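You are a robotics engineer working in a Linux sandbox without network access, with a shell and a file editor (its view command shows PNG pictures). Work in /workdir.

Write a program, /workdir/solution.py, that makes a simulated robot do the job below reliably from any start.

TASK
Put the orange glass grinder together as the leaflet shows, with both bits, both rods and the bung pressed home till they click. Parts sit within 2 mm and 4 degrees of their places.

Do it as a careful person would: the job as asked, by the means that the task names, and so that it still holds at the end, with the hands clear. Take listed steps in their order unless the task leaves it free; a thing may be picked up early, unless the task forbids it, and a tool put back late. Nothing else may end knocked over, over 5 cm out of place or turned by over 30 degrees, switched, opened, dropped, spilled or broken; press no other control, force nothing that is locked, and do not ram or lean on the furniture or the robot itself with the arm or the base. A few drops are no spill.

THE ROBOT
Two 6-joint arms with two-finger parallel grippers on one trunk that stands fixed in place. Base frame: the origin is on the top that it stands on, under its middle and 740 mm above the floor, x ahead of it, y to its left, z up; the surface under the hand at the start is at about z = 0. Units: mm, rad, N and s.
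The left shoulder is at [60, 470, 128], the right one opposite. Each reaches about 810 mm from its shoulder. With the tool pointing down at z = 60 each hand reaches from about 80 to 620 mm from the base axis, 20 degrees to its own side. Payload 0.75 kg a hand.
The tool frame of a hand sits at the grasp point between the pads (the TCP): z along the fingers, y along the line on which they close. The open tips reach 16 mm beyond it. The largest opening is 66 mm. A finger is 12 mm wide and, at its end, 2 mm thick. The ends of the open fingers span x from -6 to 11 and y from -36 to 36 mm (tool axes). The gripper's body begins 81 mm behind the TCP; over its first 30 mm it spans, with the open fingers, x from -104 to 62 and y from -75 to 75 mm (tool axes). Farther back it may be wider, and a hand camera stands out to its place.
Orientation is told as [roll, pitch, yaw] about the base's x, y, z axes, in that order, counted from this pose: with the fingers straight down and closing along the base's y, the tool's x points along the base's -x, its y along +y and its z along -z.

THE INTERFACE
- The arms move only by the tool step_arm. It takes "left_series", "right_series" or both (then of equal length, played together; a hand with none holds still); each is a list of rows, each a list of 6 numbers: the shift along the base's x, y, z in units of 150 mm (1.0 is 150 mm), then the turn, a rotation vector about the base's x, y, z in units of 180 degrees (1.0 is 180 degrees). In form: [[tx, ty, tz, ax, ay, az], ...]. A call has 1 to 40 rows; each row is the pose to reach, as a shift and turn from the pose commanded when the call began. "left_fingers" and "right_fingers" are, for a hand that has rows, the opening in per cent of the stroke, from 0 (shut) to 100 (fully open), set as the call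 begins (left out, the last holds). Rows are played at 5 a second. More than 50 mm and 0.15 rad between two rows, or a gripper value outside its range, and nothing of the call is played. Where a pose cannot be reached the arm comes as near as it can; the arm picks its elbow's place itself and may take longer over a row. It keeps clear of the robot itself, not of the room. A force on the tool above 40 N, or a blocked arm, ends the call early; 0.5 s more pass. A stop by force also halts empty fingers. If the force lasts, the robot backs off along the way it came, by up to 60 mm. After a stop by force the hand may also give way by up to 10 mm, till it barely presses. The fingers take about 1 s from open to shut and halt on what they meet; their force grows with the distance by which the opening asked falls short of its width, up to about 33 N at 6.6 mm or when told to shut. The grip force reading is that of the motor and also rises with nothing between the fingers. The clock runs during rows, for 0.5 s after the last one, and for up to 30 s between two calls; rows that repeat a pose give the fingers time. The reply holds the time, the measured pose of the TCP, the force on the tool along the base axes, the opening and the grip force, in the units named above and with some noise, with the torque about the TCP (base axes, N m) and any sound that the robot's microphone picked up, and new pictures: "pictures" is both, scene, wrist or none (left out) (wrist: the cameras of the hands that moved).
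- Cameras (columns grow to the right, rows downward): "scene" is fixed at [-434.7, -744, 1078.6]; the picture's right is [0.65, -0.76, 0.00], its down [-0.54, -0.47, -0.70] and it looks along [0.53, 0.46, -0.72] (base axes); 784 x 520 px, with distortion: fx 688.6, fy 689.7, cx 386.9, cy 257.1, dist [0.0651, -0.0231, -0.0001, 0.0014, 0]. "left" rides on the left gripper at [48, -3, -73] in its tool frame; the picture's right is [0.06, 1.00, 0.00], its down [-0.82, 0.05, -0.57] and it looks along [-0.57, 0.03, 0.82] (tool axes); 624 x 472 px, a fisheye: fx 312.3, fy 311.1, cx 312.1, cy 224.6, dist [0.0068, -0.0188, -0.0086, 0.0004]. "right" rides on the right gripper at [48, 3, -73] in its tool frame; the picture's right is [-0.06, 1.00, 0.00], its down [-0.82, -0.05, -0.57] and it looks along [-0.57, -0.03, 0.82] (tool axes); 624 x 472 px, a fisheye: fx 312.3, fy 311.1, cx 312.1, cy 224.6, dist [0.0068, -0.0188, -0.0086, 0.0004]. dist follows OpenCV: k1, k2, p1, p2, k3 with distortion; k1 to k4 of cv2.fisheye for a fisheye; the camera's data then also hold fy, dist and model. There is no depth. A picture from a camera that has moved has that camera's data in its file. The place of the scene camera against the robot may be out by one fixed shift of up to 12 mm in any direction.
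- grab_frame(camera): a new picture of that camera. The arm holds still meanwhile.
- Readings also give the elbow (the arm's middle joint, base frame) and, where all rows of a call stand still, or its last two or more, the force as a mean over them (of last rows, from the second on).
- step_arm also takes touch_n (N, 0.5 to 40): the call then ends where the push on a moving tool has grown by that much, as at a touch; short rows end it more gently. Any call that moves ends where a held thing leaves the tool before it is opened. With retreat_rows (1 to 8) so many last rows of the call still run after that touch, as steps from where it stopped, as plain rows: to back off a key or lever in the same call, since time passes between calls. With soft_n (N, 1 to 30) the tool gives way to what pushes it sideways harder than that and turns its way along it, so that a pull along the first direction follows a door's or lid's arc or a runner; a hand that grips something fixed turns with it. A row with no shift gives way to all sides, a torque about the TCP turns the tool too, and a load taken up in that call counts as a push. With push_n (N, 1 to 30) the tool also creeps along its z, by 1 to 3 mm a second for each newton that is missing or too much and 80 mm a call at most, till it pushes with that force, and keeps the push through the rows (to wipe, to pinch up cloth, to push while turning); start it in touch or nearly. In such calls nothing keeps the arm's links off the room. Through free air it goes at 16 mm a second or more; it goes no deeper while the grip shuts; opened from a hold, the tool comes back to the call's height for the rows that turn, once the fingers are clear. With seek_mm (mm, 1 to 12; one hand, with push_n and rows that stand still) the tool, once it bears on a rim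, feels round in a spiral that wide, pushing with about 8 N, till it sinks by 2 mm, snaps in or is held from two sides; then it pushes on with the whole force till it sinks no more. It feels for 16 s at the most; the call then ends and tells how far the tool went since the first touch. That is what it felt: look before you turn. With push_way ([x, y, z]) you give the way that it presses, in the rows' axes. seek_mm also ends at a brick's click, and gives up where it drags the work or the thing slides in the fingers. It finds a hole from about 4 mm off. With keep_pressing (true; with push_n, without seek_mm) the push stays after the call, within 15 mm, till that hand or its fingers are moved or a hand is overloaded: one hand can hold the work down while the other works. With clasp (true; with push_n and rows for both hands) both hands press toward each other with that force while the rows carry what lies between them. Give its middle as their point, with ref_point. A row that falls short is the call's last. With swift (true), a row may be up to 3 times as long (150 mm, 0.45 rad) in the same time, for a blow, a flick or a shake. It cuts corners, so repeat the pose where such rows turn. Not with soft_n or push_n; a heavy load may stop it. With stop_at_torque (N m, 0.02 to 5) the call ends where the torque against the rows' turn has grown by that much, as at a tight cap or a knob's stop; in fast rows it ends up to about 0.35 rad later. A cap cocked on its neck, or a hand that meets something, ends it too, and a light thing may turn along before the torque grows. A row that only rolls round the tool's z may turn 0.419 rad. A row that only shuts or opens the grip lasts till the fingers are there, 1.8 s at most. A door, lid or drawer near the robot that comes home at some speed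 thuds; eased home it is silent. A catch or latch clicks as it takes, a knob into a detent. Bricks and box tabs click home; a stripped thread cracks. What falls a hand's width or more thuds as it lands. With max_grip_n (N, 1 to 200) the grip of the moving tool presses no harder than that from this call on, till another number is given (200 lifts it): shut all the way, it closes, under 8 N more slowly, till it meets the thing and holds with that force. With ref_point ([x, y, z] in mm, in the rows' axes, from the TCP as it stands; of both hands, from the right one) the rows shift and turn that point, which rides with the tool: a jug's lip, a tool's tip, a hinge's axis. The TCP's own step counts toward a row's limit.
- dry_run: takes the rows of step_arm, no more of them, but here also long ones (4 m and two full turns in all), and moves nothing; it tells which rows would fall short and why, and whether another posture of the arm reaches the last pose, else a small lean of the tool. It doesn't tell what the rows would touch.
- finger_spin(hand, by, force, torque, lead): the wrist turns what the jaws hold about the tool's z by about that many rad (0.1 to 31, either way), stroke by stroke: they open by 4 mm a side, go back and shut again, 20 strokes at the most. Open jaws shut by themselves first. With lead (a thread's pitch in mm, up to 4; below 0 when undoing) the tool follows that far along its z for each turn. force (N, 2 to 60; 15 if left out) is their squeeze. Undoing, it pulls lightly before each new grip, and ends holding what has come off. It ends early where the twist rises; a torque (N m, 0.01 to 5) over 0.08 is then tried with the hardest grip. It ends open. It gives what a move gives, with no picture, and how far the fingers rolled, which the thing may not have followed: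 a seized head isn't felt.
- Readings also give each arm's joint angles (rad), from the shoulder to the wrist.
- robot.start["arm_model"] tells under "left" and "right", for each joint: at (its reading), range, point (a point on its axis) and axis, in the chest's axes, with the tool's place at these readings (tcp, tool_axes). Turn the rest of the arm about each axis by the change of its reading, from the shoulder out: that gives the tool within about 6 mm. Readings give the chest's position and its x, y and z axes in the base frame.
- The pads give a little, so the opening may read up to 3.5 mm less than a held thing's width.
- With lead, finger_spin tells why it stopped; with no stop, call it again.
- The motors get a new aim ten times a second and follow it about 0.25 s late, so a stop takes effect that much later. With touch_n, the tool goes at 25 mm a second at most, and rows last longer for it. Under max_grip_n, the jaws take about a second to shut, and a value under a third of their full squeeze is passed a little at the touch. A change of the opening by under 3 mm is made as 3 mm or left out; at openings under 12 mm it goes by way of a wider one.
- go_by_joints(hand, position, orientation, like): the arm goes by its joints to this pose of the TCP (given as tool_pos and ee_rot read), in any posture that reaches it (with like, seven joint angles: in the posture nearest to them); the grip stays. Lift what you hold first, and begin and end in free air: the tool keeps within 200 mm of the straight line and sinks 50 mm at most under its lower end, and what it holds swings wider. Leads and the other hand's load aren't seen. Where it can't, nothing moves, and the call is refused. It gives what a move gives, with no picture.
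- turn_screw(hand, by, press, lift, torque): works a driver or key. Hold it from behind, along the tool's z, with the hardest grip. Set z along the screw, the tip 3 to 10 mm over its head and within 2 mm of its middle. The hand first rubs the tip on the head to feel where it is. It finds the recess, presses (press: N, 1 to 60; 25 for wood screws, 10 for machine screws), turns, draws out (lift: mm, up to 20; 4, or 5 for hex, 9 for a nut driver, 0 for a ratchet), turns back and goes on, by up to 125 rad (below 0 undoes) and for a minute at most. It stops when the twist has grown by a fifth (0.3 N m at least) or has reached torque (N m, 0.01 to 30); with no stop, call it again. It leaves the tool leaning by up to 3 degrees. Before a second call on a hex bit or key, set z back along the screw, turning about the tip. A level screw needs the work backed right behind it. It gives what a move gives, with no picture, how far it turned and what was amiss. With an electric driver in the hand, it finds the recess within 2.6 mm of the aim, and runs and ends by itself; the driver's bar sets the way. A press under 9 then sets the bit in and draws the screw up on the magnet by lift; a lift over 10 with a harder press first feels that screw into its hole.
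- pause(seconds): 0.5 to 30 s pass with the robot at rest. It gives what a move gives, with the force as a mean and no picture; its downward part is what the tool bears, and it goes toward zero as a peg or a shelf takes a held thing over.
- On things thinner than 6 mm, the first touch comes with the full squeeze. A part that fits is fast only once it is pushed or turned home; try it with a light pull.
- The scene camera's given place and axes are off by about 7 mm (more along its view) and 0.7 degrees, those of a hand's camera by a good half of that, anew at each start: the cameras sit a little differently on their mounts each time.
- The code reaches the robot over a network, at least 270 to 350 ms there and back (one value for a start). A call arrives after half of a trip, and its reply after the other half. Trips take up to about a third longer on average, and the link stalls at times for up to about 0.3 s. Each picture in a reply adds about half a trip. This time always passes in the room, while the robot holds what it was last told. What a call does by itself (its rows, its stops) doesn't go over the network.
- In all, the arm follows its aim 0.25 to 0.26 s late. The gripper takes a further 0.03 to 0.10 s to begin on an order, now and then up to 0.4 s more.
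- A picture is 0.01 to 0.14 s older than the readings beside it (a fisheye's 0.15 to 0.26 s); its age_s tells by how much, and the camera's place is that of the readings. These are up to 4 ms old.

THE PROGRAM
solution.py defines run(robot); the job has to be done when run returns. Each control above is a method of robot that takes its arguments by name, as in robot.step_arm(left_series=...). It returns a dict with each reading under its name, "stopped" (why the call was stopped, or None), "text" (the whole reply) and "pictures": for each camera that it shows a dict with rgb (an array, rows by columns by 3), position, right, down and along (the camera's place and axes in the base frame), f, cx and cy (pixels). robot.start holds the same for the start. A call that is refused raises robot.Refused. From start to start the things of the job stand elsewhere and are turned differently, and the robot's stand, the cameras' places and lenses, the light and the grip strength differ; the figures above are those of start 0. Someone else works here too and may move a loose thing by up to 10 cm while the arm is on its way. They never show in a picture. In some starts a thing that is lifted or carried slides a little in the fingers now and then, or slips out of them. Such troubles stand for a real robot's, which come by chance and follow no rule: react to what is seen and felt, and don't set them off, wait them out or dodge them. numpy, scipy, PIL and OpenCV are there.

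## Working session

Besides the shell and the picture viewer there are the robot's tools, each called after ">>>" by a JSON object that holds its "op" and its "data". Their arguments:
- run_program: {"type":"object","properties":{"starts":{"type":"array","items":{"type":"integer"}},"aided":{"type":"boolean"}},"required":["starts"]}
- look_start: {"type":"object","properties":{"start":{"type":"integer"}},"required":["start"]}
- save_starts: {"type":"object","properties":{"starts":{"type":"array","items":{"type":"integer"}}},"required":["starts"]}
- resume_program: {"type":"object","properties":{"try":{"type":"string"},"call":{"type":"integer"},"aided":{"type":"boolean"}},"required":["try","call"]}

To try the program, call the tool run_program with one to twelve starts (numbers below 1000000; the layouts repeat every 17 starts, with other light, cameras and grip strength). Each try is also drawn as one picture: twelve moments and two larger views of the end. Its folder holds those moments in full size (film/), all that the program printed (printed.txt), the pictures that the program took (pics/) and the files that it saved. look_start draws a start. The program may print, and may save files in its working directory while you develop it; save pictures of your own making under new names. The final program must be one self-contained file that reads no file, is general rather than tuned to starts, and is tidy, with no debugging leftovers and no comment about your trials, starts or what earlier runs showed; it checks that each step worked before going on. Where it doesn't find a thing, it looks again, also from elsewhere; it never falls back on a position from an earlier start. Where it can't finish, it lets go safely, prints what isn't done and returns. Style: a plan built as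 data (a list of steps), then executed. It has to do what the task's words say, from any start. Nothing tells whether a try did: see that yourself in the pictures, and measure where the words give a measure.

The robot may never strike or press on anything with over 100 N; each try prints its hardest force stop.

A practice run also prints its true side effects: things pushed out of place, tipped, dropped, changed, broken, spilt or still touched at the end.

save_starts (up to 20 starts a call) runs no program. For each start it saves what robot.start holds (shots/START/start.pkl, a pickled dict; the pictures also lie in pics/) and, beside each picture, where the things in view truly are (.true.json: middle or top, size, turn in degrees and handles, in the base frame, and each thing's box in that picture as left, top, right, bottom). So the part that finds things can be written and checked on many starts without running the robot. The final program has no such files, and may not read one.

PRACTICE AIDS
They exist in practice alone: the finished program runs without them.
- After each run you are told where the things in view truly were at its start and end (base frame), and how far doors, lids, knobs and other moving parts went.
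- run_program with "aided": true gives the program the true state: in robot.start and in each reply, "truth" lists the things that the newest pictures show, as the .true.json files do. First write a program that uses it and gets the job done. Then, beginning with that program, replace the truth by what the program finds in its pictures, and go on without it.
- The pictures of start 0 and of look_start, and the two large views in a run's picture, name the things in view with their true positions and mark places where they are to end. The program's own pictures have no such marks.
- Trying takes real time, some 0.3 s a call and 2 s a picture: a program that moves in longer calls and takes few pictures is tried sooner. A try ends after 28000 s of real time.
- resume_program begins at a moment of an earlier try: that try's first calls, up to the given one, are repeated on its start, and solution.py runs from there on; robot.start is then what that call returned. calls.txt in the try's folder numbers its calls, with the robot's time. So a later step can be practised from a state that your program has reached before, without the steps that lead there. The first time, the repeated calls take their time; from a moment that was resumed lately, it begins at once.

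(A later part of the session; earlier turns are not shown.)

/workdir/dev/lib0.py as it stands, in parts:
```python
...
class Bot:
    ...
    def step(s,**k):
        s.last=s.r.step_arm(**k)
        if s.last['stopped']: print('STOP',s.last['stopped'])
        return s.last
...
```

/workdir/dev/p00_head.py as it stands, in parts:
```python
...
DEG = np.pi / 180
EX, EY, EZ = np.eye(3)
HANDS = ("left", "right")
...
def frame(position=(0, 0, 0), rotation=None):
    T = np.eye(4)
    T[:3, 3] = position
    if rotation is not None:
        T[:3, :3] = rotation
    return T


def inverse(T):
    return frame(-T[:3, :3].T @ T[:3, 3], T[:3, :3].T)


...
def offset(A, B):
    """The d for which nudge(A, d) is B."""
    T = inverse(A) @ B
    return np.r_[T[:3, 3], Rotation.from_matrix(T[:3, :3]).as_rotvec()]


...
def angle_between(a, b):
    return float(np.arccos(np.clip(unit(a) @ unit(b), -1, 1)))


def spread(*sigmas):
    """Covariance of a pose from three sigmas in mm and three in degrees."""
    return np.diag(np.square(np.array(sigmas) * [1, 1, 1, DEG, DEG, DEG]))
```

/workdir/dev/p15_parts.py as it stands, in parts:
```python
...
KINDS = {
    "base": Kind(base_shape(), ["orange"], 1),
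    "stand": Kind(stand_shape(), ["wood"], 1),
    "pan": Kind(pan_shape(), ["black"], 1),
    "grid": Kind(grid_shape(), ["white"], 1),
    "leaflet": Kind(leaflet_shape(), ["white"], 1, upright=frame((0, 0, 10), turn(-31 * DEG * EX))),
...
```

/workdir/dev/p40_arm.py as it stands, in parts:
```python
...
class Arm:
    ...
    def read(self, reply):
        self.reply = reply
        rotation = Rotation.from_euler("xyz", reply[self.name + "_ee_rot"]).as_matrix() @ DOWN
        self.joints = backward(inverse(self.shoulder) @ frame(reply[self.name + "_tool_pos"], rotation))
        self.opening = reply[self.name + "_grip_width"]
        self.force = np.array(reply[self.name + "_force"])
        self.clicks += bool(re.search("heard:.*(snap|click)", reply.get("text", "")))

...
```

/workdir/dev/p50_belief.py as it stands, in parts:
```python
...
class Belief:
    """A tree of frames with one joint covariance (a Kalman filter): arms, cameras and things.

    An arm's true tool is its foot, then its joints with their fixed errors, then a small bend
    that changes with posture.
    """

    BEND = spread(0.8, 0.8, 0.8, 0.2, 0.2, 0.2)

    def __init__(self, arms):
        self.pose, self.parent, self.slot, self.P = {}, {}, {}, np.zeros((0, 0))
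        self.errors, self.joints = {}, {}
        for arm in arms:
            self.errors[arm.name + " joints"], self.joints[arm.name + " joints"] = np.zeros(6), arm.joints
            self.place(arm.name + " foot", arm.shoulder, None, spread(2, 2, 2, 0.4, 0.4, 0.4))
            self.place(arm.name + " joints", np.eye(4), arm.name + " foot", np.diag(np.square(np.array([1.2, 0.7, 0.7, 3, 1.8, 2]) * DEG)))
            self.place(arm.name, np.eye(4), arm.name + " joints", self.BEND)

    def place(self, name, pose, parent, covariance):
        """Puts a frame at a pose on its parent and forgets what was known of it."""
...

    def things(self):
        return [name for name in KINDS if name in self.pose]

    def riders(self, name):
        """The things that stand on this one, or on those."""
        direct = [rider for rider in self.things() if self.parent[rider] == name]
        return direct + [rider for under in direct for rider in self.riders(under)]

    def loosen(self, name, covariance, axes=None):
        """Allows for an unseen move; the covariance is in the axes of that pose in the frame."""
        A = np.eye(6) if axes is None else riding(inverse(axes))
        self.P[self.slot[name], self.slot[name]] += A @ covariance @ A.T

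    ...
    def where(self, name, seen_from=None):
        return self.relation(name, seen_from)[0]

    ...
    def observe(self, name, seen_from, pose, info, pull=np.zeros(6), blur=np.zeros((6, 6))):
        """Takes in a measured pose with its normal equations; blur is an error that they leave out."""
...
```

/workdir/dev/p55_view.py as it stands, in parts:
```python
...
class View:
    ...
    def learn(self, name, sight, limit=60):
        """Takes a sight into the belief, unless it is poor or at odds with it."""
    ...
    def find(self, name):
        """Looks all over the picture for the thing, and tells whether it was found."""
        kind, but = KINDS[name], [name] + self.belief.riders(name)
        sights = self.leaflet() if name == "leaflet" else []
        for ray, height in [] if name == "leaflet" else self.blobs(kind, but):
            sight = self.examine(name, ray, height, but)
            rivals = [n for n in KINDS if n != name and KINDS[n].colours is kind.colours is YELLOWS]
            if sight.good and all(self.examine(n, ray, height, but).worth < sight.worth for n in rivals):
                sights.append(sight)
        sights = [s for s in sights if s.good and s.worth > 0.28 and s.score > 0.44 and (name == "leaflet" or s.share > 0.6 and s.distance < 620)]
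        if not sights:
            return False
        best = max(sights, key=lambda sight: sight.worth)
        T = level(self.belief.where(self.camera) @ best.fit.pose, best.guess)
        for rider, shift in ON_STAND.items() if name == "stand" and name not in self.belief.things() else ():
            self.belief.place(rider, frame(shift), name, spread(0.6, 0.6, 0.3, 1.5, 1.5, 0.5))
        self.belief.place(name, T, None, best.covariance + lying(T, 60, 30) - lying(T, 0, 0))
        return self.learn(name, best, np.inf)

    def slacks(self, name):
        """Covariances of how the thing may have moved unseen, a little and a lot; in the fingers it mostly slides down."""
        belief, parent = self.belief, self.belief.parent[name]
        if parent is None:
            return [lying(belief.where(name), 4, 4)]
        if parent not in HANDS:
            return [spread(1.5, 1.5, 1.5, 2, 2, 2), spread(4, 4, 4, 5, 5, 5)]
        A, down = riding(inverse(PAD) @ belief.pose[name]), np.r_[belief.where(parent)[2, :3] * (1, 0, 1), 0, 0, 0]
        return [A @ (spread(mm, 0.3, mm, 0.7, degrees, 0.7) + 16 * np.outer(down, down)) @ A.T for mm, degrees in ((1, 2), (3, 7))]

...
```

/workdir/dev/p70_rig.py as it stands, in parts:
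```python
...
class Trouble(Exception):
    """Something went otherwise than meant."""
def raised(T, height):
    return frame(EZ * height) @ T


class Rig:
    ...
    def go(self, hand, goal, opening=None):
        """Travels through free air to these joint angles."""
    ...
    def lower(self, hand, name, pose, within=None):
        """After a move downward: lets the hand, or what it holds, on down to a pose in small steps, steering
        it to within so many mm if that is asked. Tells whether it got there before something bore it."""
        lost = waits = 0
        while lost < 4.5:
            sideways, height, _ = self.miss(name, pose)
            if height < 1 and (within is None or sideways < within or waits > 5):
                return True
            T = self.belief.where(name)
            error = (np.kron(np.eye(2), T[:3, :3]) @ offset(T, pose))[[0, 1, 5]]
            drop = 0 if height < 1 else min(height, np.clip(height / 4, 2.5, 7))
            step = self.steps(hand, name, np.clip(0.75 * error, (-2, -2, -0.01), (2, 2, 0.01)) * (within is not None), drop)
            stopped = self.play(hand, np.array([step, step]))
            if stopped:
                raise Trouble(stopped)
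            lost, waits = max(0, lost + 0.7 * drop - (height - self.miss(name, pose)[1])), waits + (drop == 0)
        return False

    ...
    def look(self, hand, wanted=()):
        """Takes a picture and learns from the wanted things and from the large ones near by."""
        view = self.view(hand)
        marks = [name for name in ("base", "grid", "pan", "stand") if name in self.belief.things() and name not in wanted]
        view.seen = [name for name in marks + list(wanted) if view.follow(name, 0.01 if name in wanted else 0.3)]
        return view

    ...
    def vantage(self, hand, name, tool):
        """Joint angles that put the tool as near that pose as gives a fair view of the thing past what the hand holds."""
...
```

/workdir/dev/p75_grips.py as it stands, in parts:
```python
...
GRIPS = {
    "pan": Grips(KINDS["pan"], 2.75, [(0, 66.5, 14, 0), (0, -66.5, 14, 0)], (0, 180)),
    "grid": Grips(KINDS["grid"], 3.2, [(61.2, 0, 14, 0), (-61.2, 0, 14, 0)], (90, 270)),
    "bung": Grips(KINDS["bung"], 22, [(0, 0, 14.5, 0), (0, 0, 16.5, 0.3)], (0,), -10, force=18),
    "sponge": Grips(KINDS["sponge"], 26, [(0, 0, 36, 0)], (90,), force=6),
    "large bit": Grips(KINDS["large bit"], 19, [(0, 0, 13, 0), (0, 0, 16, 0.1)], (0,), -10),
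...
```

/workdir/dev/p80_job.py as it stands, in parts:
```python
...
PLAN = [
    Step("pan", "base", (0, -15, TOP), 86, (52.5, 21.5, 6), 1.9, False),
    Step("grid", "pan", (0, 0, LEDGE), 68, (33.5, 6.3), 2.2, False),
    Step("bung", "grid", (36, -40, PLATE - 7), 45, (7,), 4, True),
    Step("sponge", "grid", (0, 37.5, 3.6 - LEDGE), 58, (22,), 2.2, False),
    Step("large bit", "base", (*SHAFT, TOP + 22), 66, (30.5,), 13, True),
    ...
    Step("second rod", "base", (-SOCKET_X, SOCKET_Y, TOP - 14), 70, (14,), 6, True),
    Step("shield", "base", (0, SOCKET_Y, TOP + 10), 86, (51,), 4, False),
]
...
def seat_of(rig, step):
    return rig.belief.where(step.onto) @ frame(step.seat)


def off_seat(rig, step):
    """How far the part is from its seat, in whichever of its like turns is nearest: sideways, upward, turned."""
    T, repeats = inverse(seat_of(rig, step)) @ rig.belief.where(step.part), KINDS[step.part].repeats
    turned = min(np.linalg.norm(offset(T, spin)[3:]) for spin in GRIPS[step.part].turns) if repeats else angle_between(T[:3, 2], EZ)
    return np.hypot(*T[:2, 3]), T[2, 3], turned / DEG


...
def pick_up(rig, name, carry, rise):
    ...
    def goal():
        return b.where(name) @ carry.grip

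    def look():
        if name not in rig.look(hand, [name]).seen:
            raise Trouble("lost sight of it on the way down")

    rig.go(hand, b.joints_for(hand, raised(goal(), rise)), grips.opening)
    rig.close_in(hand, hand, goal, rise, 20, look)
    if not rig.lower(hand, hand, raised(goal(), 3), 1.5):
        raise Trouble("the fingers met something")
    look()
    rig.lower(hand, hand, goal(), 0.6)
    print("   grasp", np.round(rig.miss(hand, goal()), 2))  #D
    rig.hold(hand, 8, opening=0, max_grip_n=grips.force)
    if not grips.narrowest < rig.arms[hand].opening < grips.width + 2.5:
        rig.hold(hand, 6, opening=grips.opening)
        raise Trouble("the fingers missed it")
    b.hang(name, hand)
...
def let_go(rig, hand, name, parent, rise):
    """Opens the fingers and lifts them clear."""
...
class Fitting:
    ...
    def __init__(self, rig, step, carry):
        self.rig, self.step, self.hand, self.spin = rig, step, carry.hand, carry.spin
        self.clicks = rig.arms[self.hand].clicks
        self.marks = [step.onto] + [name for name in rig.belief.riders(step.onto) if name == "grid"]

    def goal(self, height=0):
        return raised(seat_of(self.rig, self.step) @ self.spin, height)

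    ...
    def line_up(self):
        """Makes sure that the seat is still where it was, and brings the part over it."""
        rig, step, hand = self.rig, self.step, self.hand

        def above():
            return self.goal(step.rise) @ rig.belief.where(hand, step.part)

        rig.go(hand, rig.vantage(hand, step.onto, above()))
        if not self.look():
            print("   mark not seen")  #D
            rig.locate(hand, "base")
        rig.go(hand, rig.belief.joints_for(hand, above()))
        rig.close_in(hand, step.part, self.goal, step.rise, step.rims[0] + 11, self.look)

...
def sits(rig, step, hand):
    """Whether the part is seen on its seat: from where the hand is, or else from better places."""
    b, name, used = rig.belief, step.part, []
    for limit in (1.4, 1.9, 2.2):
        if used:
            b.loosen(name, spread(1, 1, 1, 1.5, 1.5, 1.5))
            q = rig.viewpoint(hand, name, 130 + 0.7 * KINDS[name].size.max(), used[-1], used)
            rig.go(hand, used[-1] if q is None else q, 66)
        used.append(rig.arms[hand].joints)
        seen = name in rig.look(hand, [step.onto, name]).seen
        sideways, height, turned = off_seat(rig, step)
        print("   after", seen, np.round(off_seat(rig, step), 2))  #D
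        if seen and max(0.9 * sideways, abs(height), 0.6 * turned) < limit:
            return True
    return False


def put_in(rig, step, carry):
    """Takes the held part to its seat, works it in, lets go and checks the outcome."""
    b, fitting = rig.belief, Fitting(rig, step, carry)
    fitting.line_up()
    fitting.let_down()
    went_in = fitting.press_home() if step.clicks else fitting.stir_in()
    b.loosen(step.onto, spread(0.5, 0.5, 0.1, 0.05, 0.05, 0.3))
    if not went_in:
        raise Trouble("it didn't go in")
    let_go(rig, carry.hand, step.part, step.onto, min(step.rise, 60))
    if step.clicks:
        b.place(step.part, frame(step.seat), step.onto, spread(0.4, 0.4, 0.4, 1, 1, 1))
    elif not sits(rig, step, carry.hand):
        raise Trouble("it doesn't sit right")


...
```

```bash
cd /workdir/dev && python3 - <<'E'
def sub(f,a,b,n=1):
    s=open(f).read(); assert s.count(a)>=1,(f,a); open(f,'w').write(s.replace(a,b) if n==0 else s.replace(a,b,n))
sub('p70_rig.py','''        lost = waits = 0
        while lost < 4.5:
''','''        lost = waits = 0
        while lost < (0.5 if self.arms[hand].force[2] > 9 else 4.5):
''')
sub('p50_belief.py','''        self.errors, self.joints = {}, {}
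''','''        self.errors, self.joints, self.seated = {}, {}, {}
''')
sub('p50_belief.py','''    def things(self):''','''    def shake(self):
        """Seated parts may have shifted, but only within the play of their seats."""
        for name, seat in self.seated.items():
            self.place(name, seat, self.parent[name], self.PLAY)

    def things(self):''')
sub('p50_belief.py','''    BEND = spread(0.8, 0.8, 0.8, 0.2, 0.2, 0.2)
''','''    BEND, PLAY = spread(0.8, 0.8, 0.8, 0.2, 0.2, 0.2), spread(0.55, 0.55, 0.15, 0.1, 0.1, 0.5)
''')
sub('p55_view.py','''        if parent not in HANDS:
            return [spread(1.5''','''        if name in belief.seated:
            return [belief.PLAY / 4]
        if parent not in HANDS:
            return [spread(1.5''')
sub('p55_view.py','''        return self.learn(name, best, np.inf)
''','''        if not kind.repeats:  # a round thing's own turn means nothing, so it is kept from wandering
            self.belief.observe(name, None, T, np.diag([0, 0, 0, 0, 0, 1e6]))
        return self.learn(name, best, np.inf)
''')
sub('p80_job.py','''    """How far the part is from its seat, in whichever of its like turns is nearest: sideways, upward, turned."""
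    T, repeats = inverse(seat_of(rig, step)) @ rig.belief.where(step.part), KINDS[step.part].repeats
    turned = min(np.linalg.norm(offset(T, spin)[3:]) for spin in GRIPS[step.part].turns) if repeats else angle_between(T[:3, 2], EZ)
    return np.hypot(*T[:2, 3]), T[2, 3], turned / DEG
''','''    """How far the part is from its seat: sideways, upward at its highest corner, and turned from the nearest of its like turns."""
    T, kind = inverse(seat_of(rig, step)) @ rig.belief.where(step.part), KINDS[step.part]
    turned = min(np.linalg.norm(offset(T, spin)[3:]) for spin in GRIPS[step.part].turns) if kind.repeats else angle_between(T[:3, 2], EZ)
    return np.hypot(*T[:2, 3]), T[2, 3] + np.abs(T[2, :2]) @ kind.size[:2] / 2, turned / DEG
''')
sub('p80_job.py','(52.5, 21.5, 6), 1.9,','(52.5, 21.5, 6), 3.4,')
sub('p80_job.py','(33.5, 6.3), 2.2,','(33.5, 6.3), 3.4,')
sub('p80_job.py','(22,), 2.2,','(22,), 3,')
sub('p80_job.py','(51,), 4,','(51,), 5,')
sub('p80_job.py','''        self.marks = [step.onto] + [name for name in rig.belief.riders(step.onto) if name == "grid"]
''','''        self.marks = [name for name in ("base", "grid") if name == "base" or name in rig.belief.seated] + ["pan"] * (step.onto == "pan")
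''')
sub('p80_job.py','''    for limit in (1.4, 1.9, 2.2):''','''    for limit in (1.5, 2.0, 2.4):''')
sub('p80_job.py','''max(0.9 * sideways, abs(height), 0.6 * turned) < limit''','''max(0.9 * sideways, 0.7 * abs(height), 0.6 * turned) < limit''')
sub('p80_job.py','''rig.look(hand, [step.onto, name]).seen''','''rig.look(hand, ["base", name]).seen''')
sub('p80_job.py','''    b.loosen(step.onto, spread(0.5, 0.5, 0.1, 0.05, 0.05, 0.3))
    if not went_in:
        raise Trouble("it didn't go in")
    let_go(rig, carry.hand, step.part, step.onto, min(step.rise, 60))
    if step.clicks:
        b.place(step.part, frame(step.seat), step.onto, spread(0.4, 0.4, 0.4, 1, 1, 1))
    elif not sits(rig, step, carry.hand):
        raise Trouble("it doesn't sit right")
''','''    if not went_in:
        raise Trouble("it didn't go in")
    let_go(rig, carry.hand, step.part, step.onto, min(step.rise, 60))
    if not step.clicks and not sits(rig, step, carry.hand):
        raise Trouble("it doesn't sit right")
    b.seated[step.part] = frame(step.seat)
''')
sub('p80_job.py','''        rig.go(hand, rig.vantage(hand, step.onto, above()))
''','''        rig.belief.shake()
        rig.go(hand, rig.vantage(hand, step.onto, above()))
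''')
sub('p80_job.py','''    b.seated[step.part] = frame(step.seat)
''','''    b.seated[step.part] = frame(step.seat)
    b.shake()
''')
sub('p80_job.py','''    if not rig.lower(hand, hand, raised(goal(), 3), 1.5):
''','''    if not any(rig.lower(hand, hand, raised(goal(), 3), 1.5) for _ in range(2)):
''')
E
sed -n '/grid right/,/sponge/p' ../runs/019_start15/notes.txt | cut -c1-110; sed -n '/604/,$p' ../runs/019_start6/notes.txt | grep -v "close\|only" | cut -c1-110
```

```text
[94] grid right 0.18 tilt 0 at [61.  0. 14.] False
[100]    close right [26.27  1.14  0.21  0.23]
[109]    grasp [ 0.49 -1.09  0.64]
[120]    close grid [14.44  0.59  3.36  0.28]
[131]    rim 33.5 [ 0.16 -1.39  0.26]
[152]    rim 6.3 [0.61 0.53 2.55]
[163]       only ['pan']
[163]    felt [ 2.6 -2.7  3.7] [-0.8  8.4 15.6] seen [ 5.3 -2.5  3.3] 
[163] grid: it went askew
[174]    close grid [15.92  0.76  3.91  0.43]
[183]    rim 33.5 [0.2  2.97 0.8 ]
[199]    rim 6.3 [0.38 2.99 1.85]
[208]    felt [1.1 2.5 2.8] [ 0.   5.3 14.7] seen [0.6 1.7 0.3] 
[211]    after True [0.69 0.04 0.71]
[214] bung left 0.06 tilt -7 at [ 0.  0. 16.] False
[218] bung: lost sight of it on the way down
[221] bung left 1.39 tilt -53 at [ 0.  0. 16.] False
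[227]    close left [12.53  0.74  1.17  0.08]
[237]    grasp [ 0.46 -0.59  0.26]
[247]    close bung [14.35  0.88  0.09  0.27]
[253]    rim 7 [0.4  1.19 0.36]
[260]    felt [1.  5.3 1. ] [ 1.9  0.1 11.7] seen [0.1 5.4 1.1] 
[261]    seek 15 it sank and bears again, or is held from
[262]    felt [2.7 0.3 2.5] [-0.6  2.4  0.8] seen [2.7 0.3 2.5] CLICK
[267] sponge right -0.23 tilt -7 at [ 0.  0. 36.] False
[604] bung right 0.0 tilt 0 at [ 0.  0. 14.] False
[622]    grasp [0.49 0.52 1.36]
[642]    rim 7 [0.32 1.42 0.77]
[652]    felt [ 2.2 -1.1  1. ] [-1.3 -2.3 25.3] seen [ 2.3 -0.8  1. ] CLICK
[656] sponge right -0.2 tilt 0 at [ 0.  0. 36.] False
[670]    grasp [0.14 0.22 0.15]
[686]    rim 22 [0.36 2.84 0.21]
[702]    felt [ 3.1 -7.4  1.2] [-0.7  1.  12.9] seen [ 2.4 -1.3  1.2] 
[705]    after True [ 0.43 -0.01  0.51]
[707] large bit right -0.16 tilt -7 at [ 0.  0. 16.] False
[730]    grasp [0.39 0.2  0.49]
[749]    rim 30.5 [0.24 1.2  0.39]
[763]    felt [ 0.6 -0.   1.3] [-4.3 -5.5 26.4] seen [0.4 0.1 1.3] CLICK
[767] small bit right -0.08 tilt -7 at [0. 0. 9.] False
[784]    grasp [ 0.45 -1.26  0.54]
[799]    rim 8.2 [0.32 2.75 0.34]
[809]    felt [0.3 1.4 1.5] [-1.5 -2.  26.8] seen [0.3 1.5 1.6] CLICK
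[814] first rod left -0.28 tilt -15 at [ 0.  0. 33.] False
[829]    grasp [ 0.26 -0.04  0.31]
[847]    rim 14 [0.21 1.2  0.35]
[856]    felt [0.9 2.6 1.1] [ 3.6 -6.  15. ] seen [0.8 3.6 0.9] 
[856]    press 15
[858]    felt [1.6 2.1 1.1] [-0.9  2.3 18.1] seen [1.2 2.  1. ] CLICK
[862] second rod left -0.26 tilt -15 at [ 0.  0. 33.] False
[881]    grasp [ 0.37 -2.75  0.55]
[900]    rim 14 [0.33 0.64 0.29]
[910]    felt [0.5 1.1 0.7] [ 0.2 -1.2 16.6] seen [0.4 1.1 0.7] CLICK
[914] shield left 0.46 tilt -30 at [ 0.  0. 93.] False
[930]    grasp [ 0.51 -0.04  0.53]
[947]    rim 51 [0.14 3.45 0.48]
[963]    felt [1.7 0.3 1.2] [  3.1 -15.1   5.9] seen [2.1 0.4 1.4] 
[966]    after True [1.62 2.04 1.05]
[968]    after True [0.5  0.51 0.73]
[969] the grinder is put together
```

```bash
cd /workdir/dev && ls && cat mk.sh && wc -l p??_*.py && cat p80_job.py
```

```text
an1.py
col.py
core.py
cu.py
dbg1.py
dbg2.py
dbg3.py
e1.py
e2.py
e3.py
e4.py
e5.py
e6.py
fake.py
fing.pkl
fing0.py
fing1.py
fing2.py
fing3.py
fits0.pkl
hv.py
id1.py
id2.py
id3.py
id4.py
id5.py
id6.pkl
id6.py
id7.py
jl.py
js.py
kcal.py
kcal2.py
kin.py
kobs.pkl
lib0.py
lk.py
meas0.py
meas1.py
meas2.py
mk.sh
old17
p00_head.py
p10_shape.py
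p15_parts.py
p20_picture.py
p30_hand.py
p40_arm.py
p50_belief.py
p55_view.py
p60_room.py
p70_rig.py
p75_grips.py
p80_job.py
prof.py
replay0.py
replay1.py
replay2.py
rp.py
sc.py
st.py
sv.py
t1.py
t2.py
t3.py
t_held.py
t_held2.py
t_plan.py
tr.py
view.py
x_id.py
x_id2.py
x_log.py
x_rig.py
#!/bin/bash
cd /workdir/dev; cat p[0-9][0-9]_*.py "$@" > /workdir/solution.py
    72 p00_head.py
   154 p10_shape.py
   171 p15_parts.py
   264 p20_picture.py
    42 p30_hand.py
   156 p40_arm.py
   123 p50_belief.py
   233 p55_view.py
   111 p60_room.py
   246 p70_rig.py
    98 p75_grips.py
   306 p80_job.py
  1976 total


# ------------------------------------------------------------------ the job

# A part goes onto another thing at a seat, straight down from `rise` above it. On the way it can catch at the
# heights `rims`. By its own weight or a light push it comes to within `short` of the seat; if it clicks, it is then pressed home.
Step = collections.namedtuple("Step", "part onto seat rise rims short clicks")
PLAN = [
    Step("pan", "base", (0, -15, TOP), 86, (52.5, 21.5, 6), 3.4, False),
    Step("grid", "pan", (0, 0, LEDGE), 68, (33.5, 6.3), 3.4, False),
    Step("bung", "grid", (36, -40, PLATE - 7), 45, (7,), 4, True),
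    Step("sponge", "grid", (0, 37.5, 3.6 - LEDGE), 58, (22,), 3, False),
    Step("large bit", "base", (*SHAFT, TOP + 22), 66, (30.5,), 13, True),
    Step("small bit", "base", (*SHAFT, TOP + 44.3), 56, (8.2,), 5, True),
    Step("first rod", "base", (SOCKET_X, SOCKET_Y, TOP - 14), 70, (14,), 6, True),
    Step("second rod", "base", (-SOCKET_X, SOCKET_Y, TOP - 14), 70, (14,), 6, True),
    Step("shield", "base", (0, SOCKET_Y, TOP + 10), 86, (51,), 5, False),
]
ATTEMPTS = 10
DOWNWARD = [0, 0, -1]


def seat_of(rig, step):
    return rig.belief.where(step.onto) @ frame(step.seat)


def off_seat(rig, step):
    """How far the part is from its seat: sideways, upward at its highest corner, and turned from the nearest of its like turns."""
    T, kind = inverse(seat_of(rig, step)) @ rig.belief.where(step.part), KINDS[step.part]
    turned = min(np.linalg.norm(offset(T, spin)[3:]) for spin in GRIPS[step.part].turns) if kind.repeats else angle_between(T[:3, 2], EZ)
    return np.hypot(*T[:2, 3]), T[2, 3] + np.abs(T[2, :2]) @ kind.size[:2] / 2, turned / DEG


def check_hold(rig, hand, name, marks):
    """Looks at the held thing and the marks, and tells whether one of the marks was seen."""
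    b = rig.belief
    if rig.arms[hand].opening < GRIPS[name].narrowest:
        raise Trouble("it slipped out of the fingers")
    b.loosen(name, spread(0.15, 0.05, 0.15, 0.1, 0.2, 0.1), b.where(hand, name) @ PAD)
    seen = rig.look(hand, marks + [name]).seen
    if name not in seen or marks and marks[0] not in seen: print("      only", seen)  #D
    return any(mark in seen for mark in marks)


def pick_up(rig, name, carry, rise):
    """Comes down on the thing by sight, takes hold and lifts it."""
    b, hand, grips = rig.belief, carry.hand, GRIPS[name]

    def goal():
        return b.where(name) @ carry.grip

    def look():
        if name not in rig.look(hand, [name]).seen:
            raise Trouble("lost sight of it on the way down")

    rig.go(hand, b.joints_for(hand, raised(goal(), rise)), grips.opening)
    rig.close_in(hand, hand, goal, rise, 20, look)
    if not any(rig.lower(hand, hand, raised(goal(), 3), 1.5) for _ in range(2)):
        raise Trouble("the fingers met something")
    look()
    rig.lower(hand, hand, goal(), 0.6)
    print("   grasp", np.round(rig.miss(hand, goal()), 2))  #D
    rig.hold(hand, 8, opening=0, max_grip_n=grips.force)
    if not grips.narrowest < rig.arms[hand].opening < grips.width + 2.5:
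        rig.hold(hand, 6, opening=grips.opening)
        raise Trouble("the fingers missed it")
    b.hang(name, hand)
    rig.widths[hand], pad = grips.width, carry.grip @ PAD
    b.loosen(name, spread(0.3, 2, 0.3, 2, 0.7, 3), pad)
    pinch = np.diag(1 / np.square([np.inf, 0.15, np.inf, 0.4 * DEG, np.inf, 0.4 * DEG]))
    b.observe(name, hand, inverse(carry.grip), riding(pad).T @ pinch @ riding(pad))
    rig.lift(hand, rise)
    b.loosen(hand, b.BEND)
    check_hold(rig, hand, name, [])


def fetch(rig, step):
    """Takes a close look at the part and picks it up with the hand that suits best."""
    b, name, hand = rig.belief, step.part, None
    carry = plan_carry(rig, name, seat_of(rig, step), step.rise)
    for _ in range(3):
        if hand is None or carry.hand not in (hand, None):
            hand = carry.hand or rig.nearer_hand(name)
            rig.locate(hand, name, b.joints_for(hand, b.where(name) @ carry.grip) if carry.hand else None)
            carry = plan_carry(rig, name, seat_of(rig, step), step.rise, hand)
            if carry.hand: print(name, carry.hand, round(carry.cost, 2), "tilt", round(np.degrees(np.arcsin(carry.grip[2, 0]))), "at", (carry.grip @ PAD)[:3, 3].round(), carry.stopover is not None)  #D
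    if np.isinf(carry.cost):
        raise Trouble("no way to take hold of it")
    rig.park(but=carry.hand)
    pick_up(rig, name, carry, step.rise)


def let_go(rig, hand, name, parent, rise):
    """Opens the fingers and lifts them clear."""
    b = rig.belief
    rig.hold(hand, 6, opening=GRIPS[name].opening)
    b.hang(name, parent)
    b.loosen(name, spread(0.7, 0.7, 1, 1, 1, 1))
    rig.lift(hand, rise)


def set_down(rig, name, carry, rise):
    """Stands the held thing on the table."""
    b, hand, pose = rig.belief, carry.hand, carry.stopover @ carry.spin
    rig.go(hand, b.joints_for(hand, raised(pose, 40) @ b.where(hand, name)))
    rig.close_in(hand, name, lambda: pose, 40, 3, lambda: check_hold(rig, hand, name, []))
    rig.lower(hand, name, raised(pose, -20))
    rig.ease(hand)
    let_go(rig, hand, name, None, rise)


class Fitting:
    """One go at getting a held part into its seat."""

    def __init__(self, rig, step, carry):
        self.rig, self.step, self.hand, self.spin = rig, step, carry.hand, carry.spin
        self.clicks = rig.arms[self.hand].clicks
        self.marks = [name for name in ("base", "grid") if name == "base" or name in rig.belief.seated] + ["pan"] * (step.onto == "pan")

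    def goal(self, height=0):
        return raised(seat_of(self.rig, self.step) @ self.spin, height)

    def look(self):
        return check_hold(self.rig, self.hand, self.step.part, self.marks)

    def clicked(self):
        return self.rig.arms[self.hand].clicks > self.clicks

    def line_up(self):
        """Makes sure that the seat is still where it was, and brings the part over it."""
        rig, step, hand = self.rig, self.step, self.hand

        def above():
            return self.goal(step.rise) @ rig.belief.where(hand, step.part)

        rig.belief.shake()
        rig.go(hand, rig.vantage(hand, step.onto, above()))
        if not self.look():
            print("   mark not seen")  #D
            rig.locate(hand, "base")
        rig.go(hand, rig.belief.joints_for(hand, above()))
        rig.close_in(hand, step.part, self.goal, step.rise, step.rims[0] + 11, self.look)

    def let_down(self):
        """Centres the part anew over each rim, and lowers it till something bears it."""
        lower = functools.partial(self.rig.lower, self.hand, self.step.part)
        for rim in self.step.rims:
            if not lower(self.goal(rim + 5), 1.0):
                return
            self.look()
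            lower(self.goal(rim + 2.5), 0.45)
            print("   rim", rim, np.round(self.rig.miss(self.step.part, self.goal(rim)), 2))  #D
            if not lower(self.goal(rim - 3), np.inf):
                return
        lower(self.goal(-8))

    def height(self):
        """Takes the strain off the part and tells how high it stands above its seat."""
        felt = np.round(off_seat(self.rig, self.step), 1), self.rig.arms[self.hand].force  #D
        self.rig.ease(self.hand)
        if not self.clicked():
            self.look()
        sideways, height, turned = off_seat(self.rig, self.step)
        print("   felt", *felt, "seen", np.round((sideways, height, turned), 1), "CLICK" * self.clicked())  #D
        if not self.clicked() and (sideways > 5 or turned > 8 or height < -5):
            raise Trouble("it went askew")
        return height

    def stir_in(self):
        """Where a loose part has caught, moves it round in ever wider spirals under a light push."""
        angles, swell = np.arange(26) * np.pi / 4, np.r_[np.linspace(0.3, 1, 20), np.linspace(0.8, 0, 6)]
        spiral = swell[:, None] * np.c_[np.cos(angles), np.sin(angles), 0.004 * np.sin(1.5 * angles)]
        for size in (4, 6, 9):
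            if self.height() < self.step.short:
                return True
            print("   stir", size)  #D
            self.rig.play(self.hand, self.rig.steps(self.hand, self.step.part, size * spiral), push_n=3, push_way=DOWNWARD)
        return self.height() < self.step.short

    def press_home(self):
        """Feels for the way in and presses ever harder, till the part clicks."""
        height = self.height()
        for force, size in ((15, 3), (22, 4), (29, 5)):
            if not self.clicked() and height > self.step.short:
                stopped = self.rig.hold(self.hand, 3, push_n=force, push_way=DOWNWARD, seek_mm=size)  #D
                print("   seek", force, (stopped or "")[30:70])  #D
                height = self.height()
            if not self.clicked() and height < self.step.short + 4:
                print("   press", force)  #D
                self.rig.hold(self.hand, 14, push_n=force, push_way=DOWNWARD, soft_n=3)
                height = self.height()
        return self.clicked()


def sits(rig, step, hand):
    """Whether the part is seen on its seat: from where the hand is, or else from better places."""
    b, name, used = rig.belief, step.part, []
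    for limit in (1.5, 2.0, 2.4):
        if used:
            b.loosen(name, spread(1, 1, 1, 1.5, 1.5, 1.5))
            q = rig.viewpoint(hand, name, 130 + 0.7 * KINDS[name].size.max(), used[-1], used)
            rig.go(hand, used[-1] if q is None else q, 66)
        used.append(rig.arms[hand].joints)
        seen = name in rig.look(hand, ["base", name]).seen
        sideways, height, turned = off_seat(rig, step)
        print("   after", seen, np.round(off_seat(rig, step), 2))  #D
        if seen and max(0.9 * sideways, 0.7 * abs(height), 0.6 * turned) < limit:
            return True
    return False


def put_in(rig, step, carry):
    """Takes the held part to its seat, works it in, lets go and checks the outcome."""
    b, fitting = rig.belief, Fitting(rig, step, carry)
    fitting.line_up()
    fitting.let_down()
    went_in = fitting.press_home() if step.clicks else fitting.stir_in()
    if not went_in:
        raise Trouble("it didn't go in")
    let_go(rig, carry.hand, step.part, step.onto, min(step.rise, 60))
    if not step.clicks and not sits(rig, step, carry.hand):
        raise Trouble("it doesn't sit right")
    b.seated[step.part] = frame(step.seat)
    b.shake()


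def back_off(rig):
    """After trouble: notes what has fallen out of the fingers, and lifts the hands clear."""
    b = rig.belief
    for hand, arm in rig.arms.items():
        name = rig.held(hand)
        if name:
            rig.hold(hand, 3)
        if name and arm.opening < GRIPS[name].narrowest:
            T = level(b.where(name), np.eye(4))
            b.place(name, T, None, lying(T, 30, 30))
        for _ in range(4):
            if rig.room(hand).clearance(arm.joints[None], rig.spheres(hand))[0] < 15:
                rig.lift(hand, 30)


def do_step(rig, step):
    """Gets one part to its seat. Where something goes wrong it tries anew, and shuns the posture in which it did."""
    name, tries = step.part, 0
    rig.shunned = {hand: [] for hand in HANDS}
    for attempt in range(ATTEMPTS):
        try:
            if attempt:
                back_off(rig)
            if not rig.holder(name):
                fetch(rig, step)
                tries = 0
            carry = plan_carry(rig, name, seat_of(rig, step) if tries < 3 else None, step.rise)
            if np.isinf(carry.cost):
                raise Trouble("no way to put it down")
            if carry.stopover is not None:
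                set_down(rig, name, carry, step.rise)
                continue
            tries += 1
            put_in(rig, step, carry)
            return True
        except Trouble as trouble:
            print(f"{name}: {trouble}")
            for hand, arm in rig.arms.items():
                if np.abs(arm.joints - PARKED).max() > 0.1:
                    rig.shunned[hand].append(arm.joints)
    return False


def finish(rig):
    """Puts down whatever is still held, and takes the hands clear."""
    for _ in range(3):
        try:
            back_off(rig)
            for name in filter(None, map(rig.held, HANDS)):
                carry = plan_carry(rig, name, None, 50)
                if np.isfinite(carry.cost):
                    set_down(rig, name, carry, 50)
            return rig.park()
        except Trouble as trouble:
            print(f"clearing away: {trouble}")


def find_things(rig):
    """Finds all that is on the table, and takes a close look at the motor base. Tells what is missing."""
    missing = set(KINDS) - set(ON_STAND)
    for _ in range(3):
        try:
            missing = rig.survey(missing) if missing else []
            if not missing:
                rig.locate(rig.nearer_hand("base"), "base")
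                break
        except Trouble as trouble:
            print(f"looking round: {trouble}")
    return missing


def run(robot):
    rig = Rig(robot)
    missing, todo = find_things(rig), list(PLAN)
    if missing:
        print("not found:", ", ".join(missing))
    while todo and {todo[0].part, todo[0].onto} <= set(rig.belief.things()) and do_step(rig, todo[0]):
        todo.pop(0)
    finish(rig)
    print("not done: " + ", ".join(step.part for step in todo) if todo else "the grinder is put together")
```

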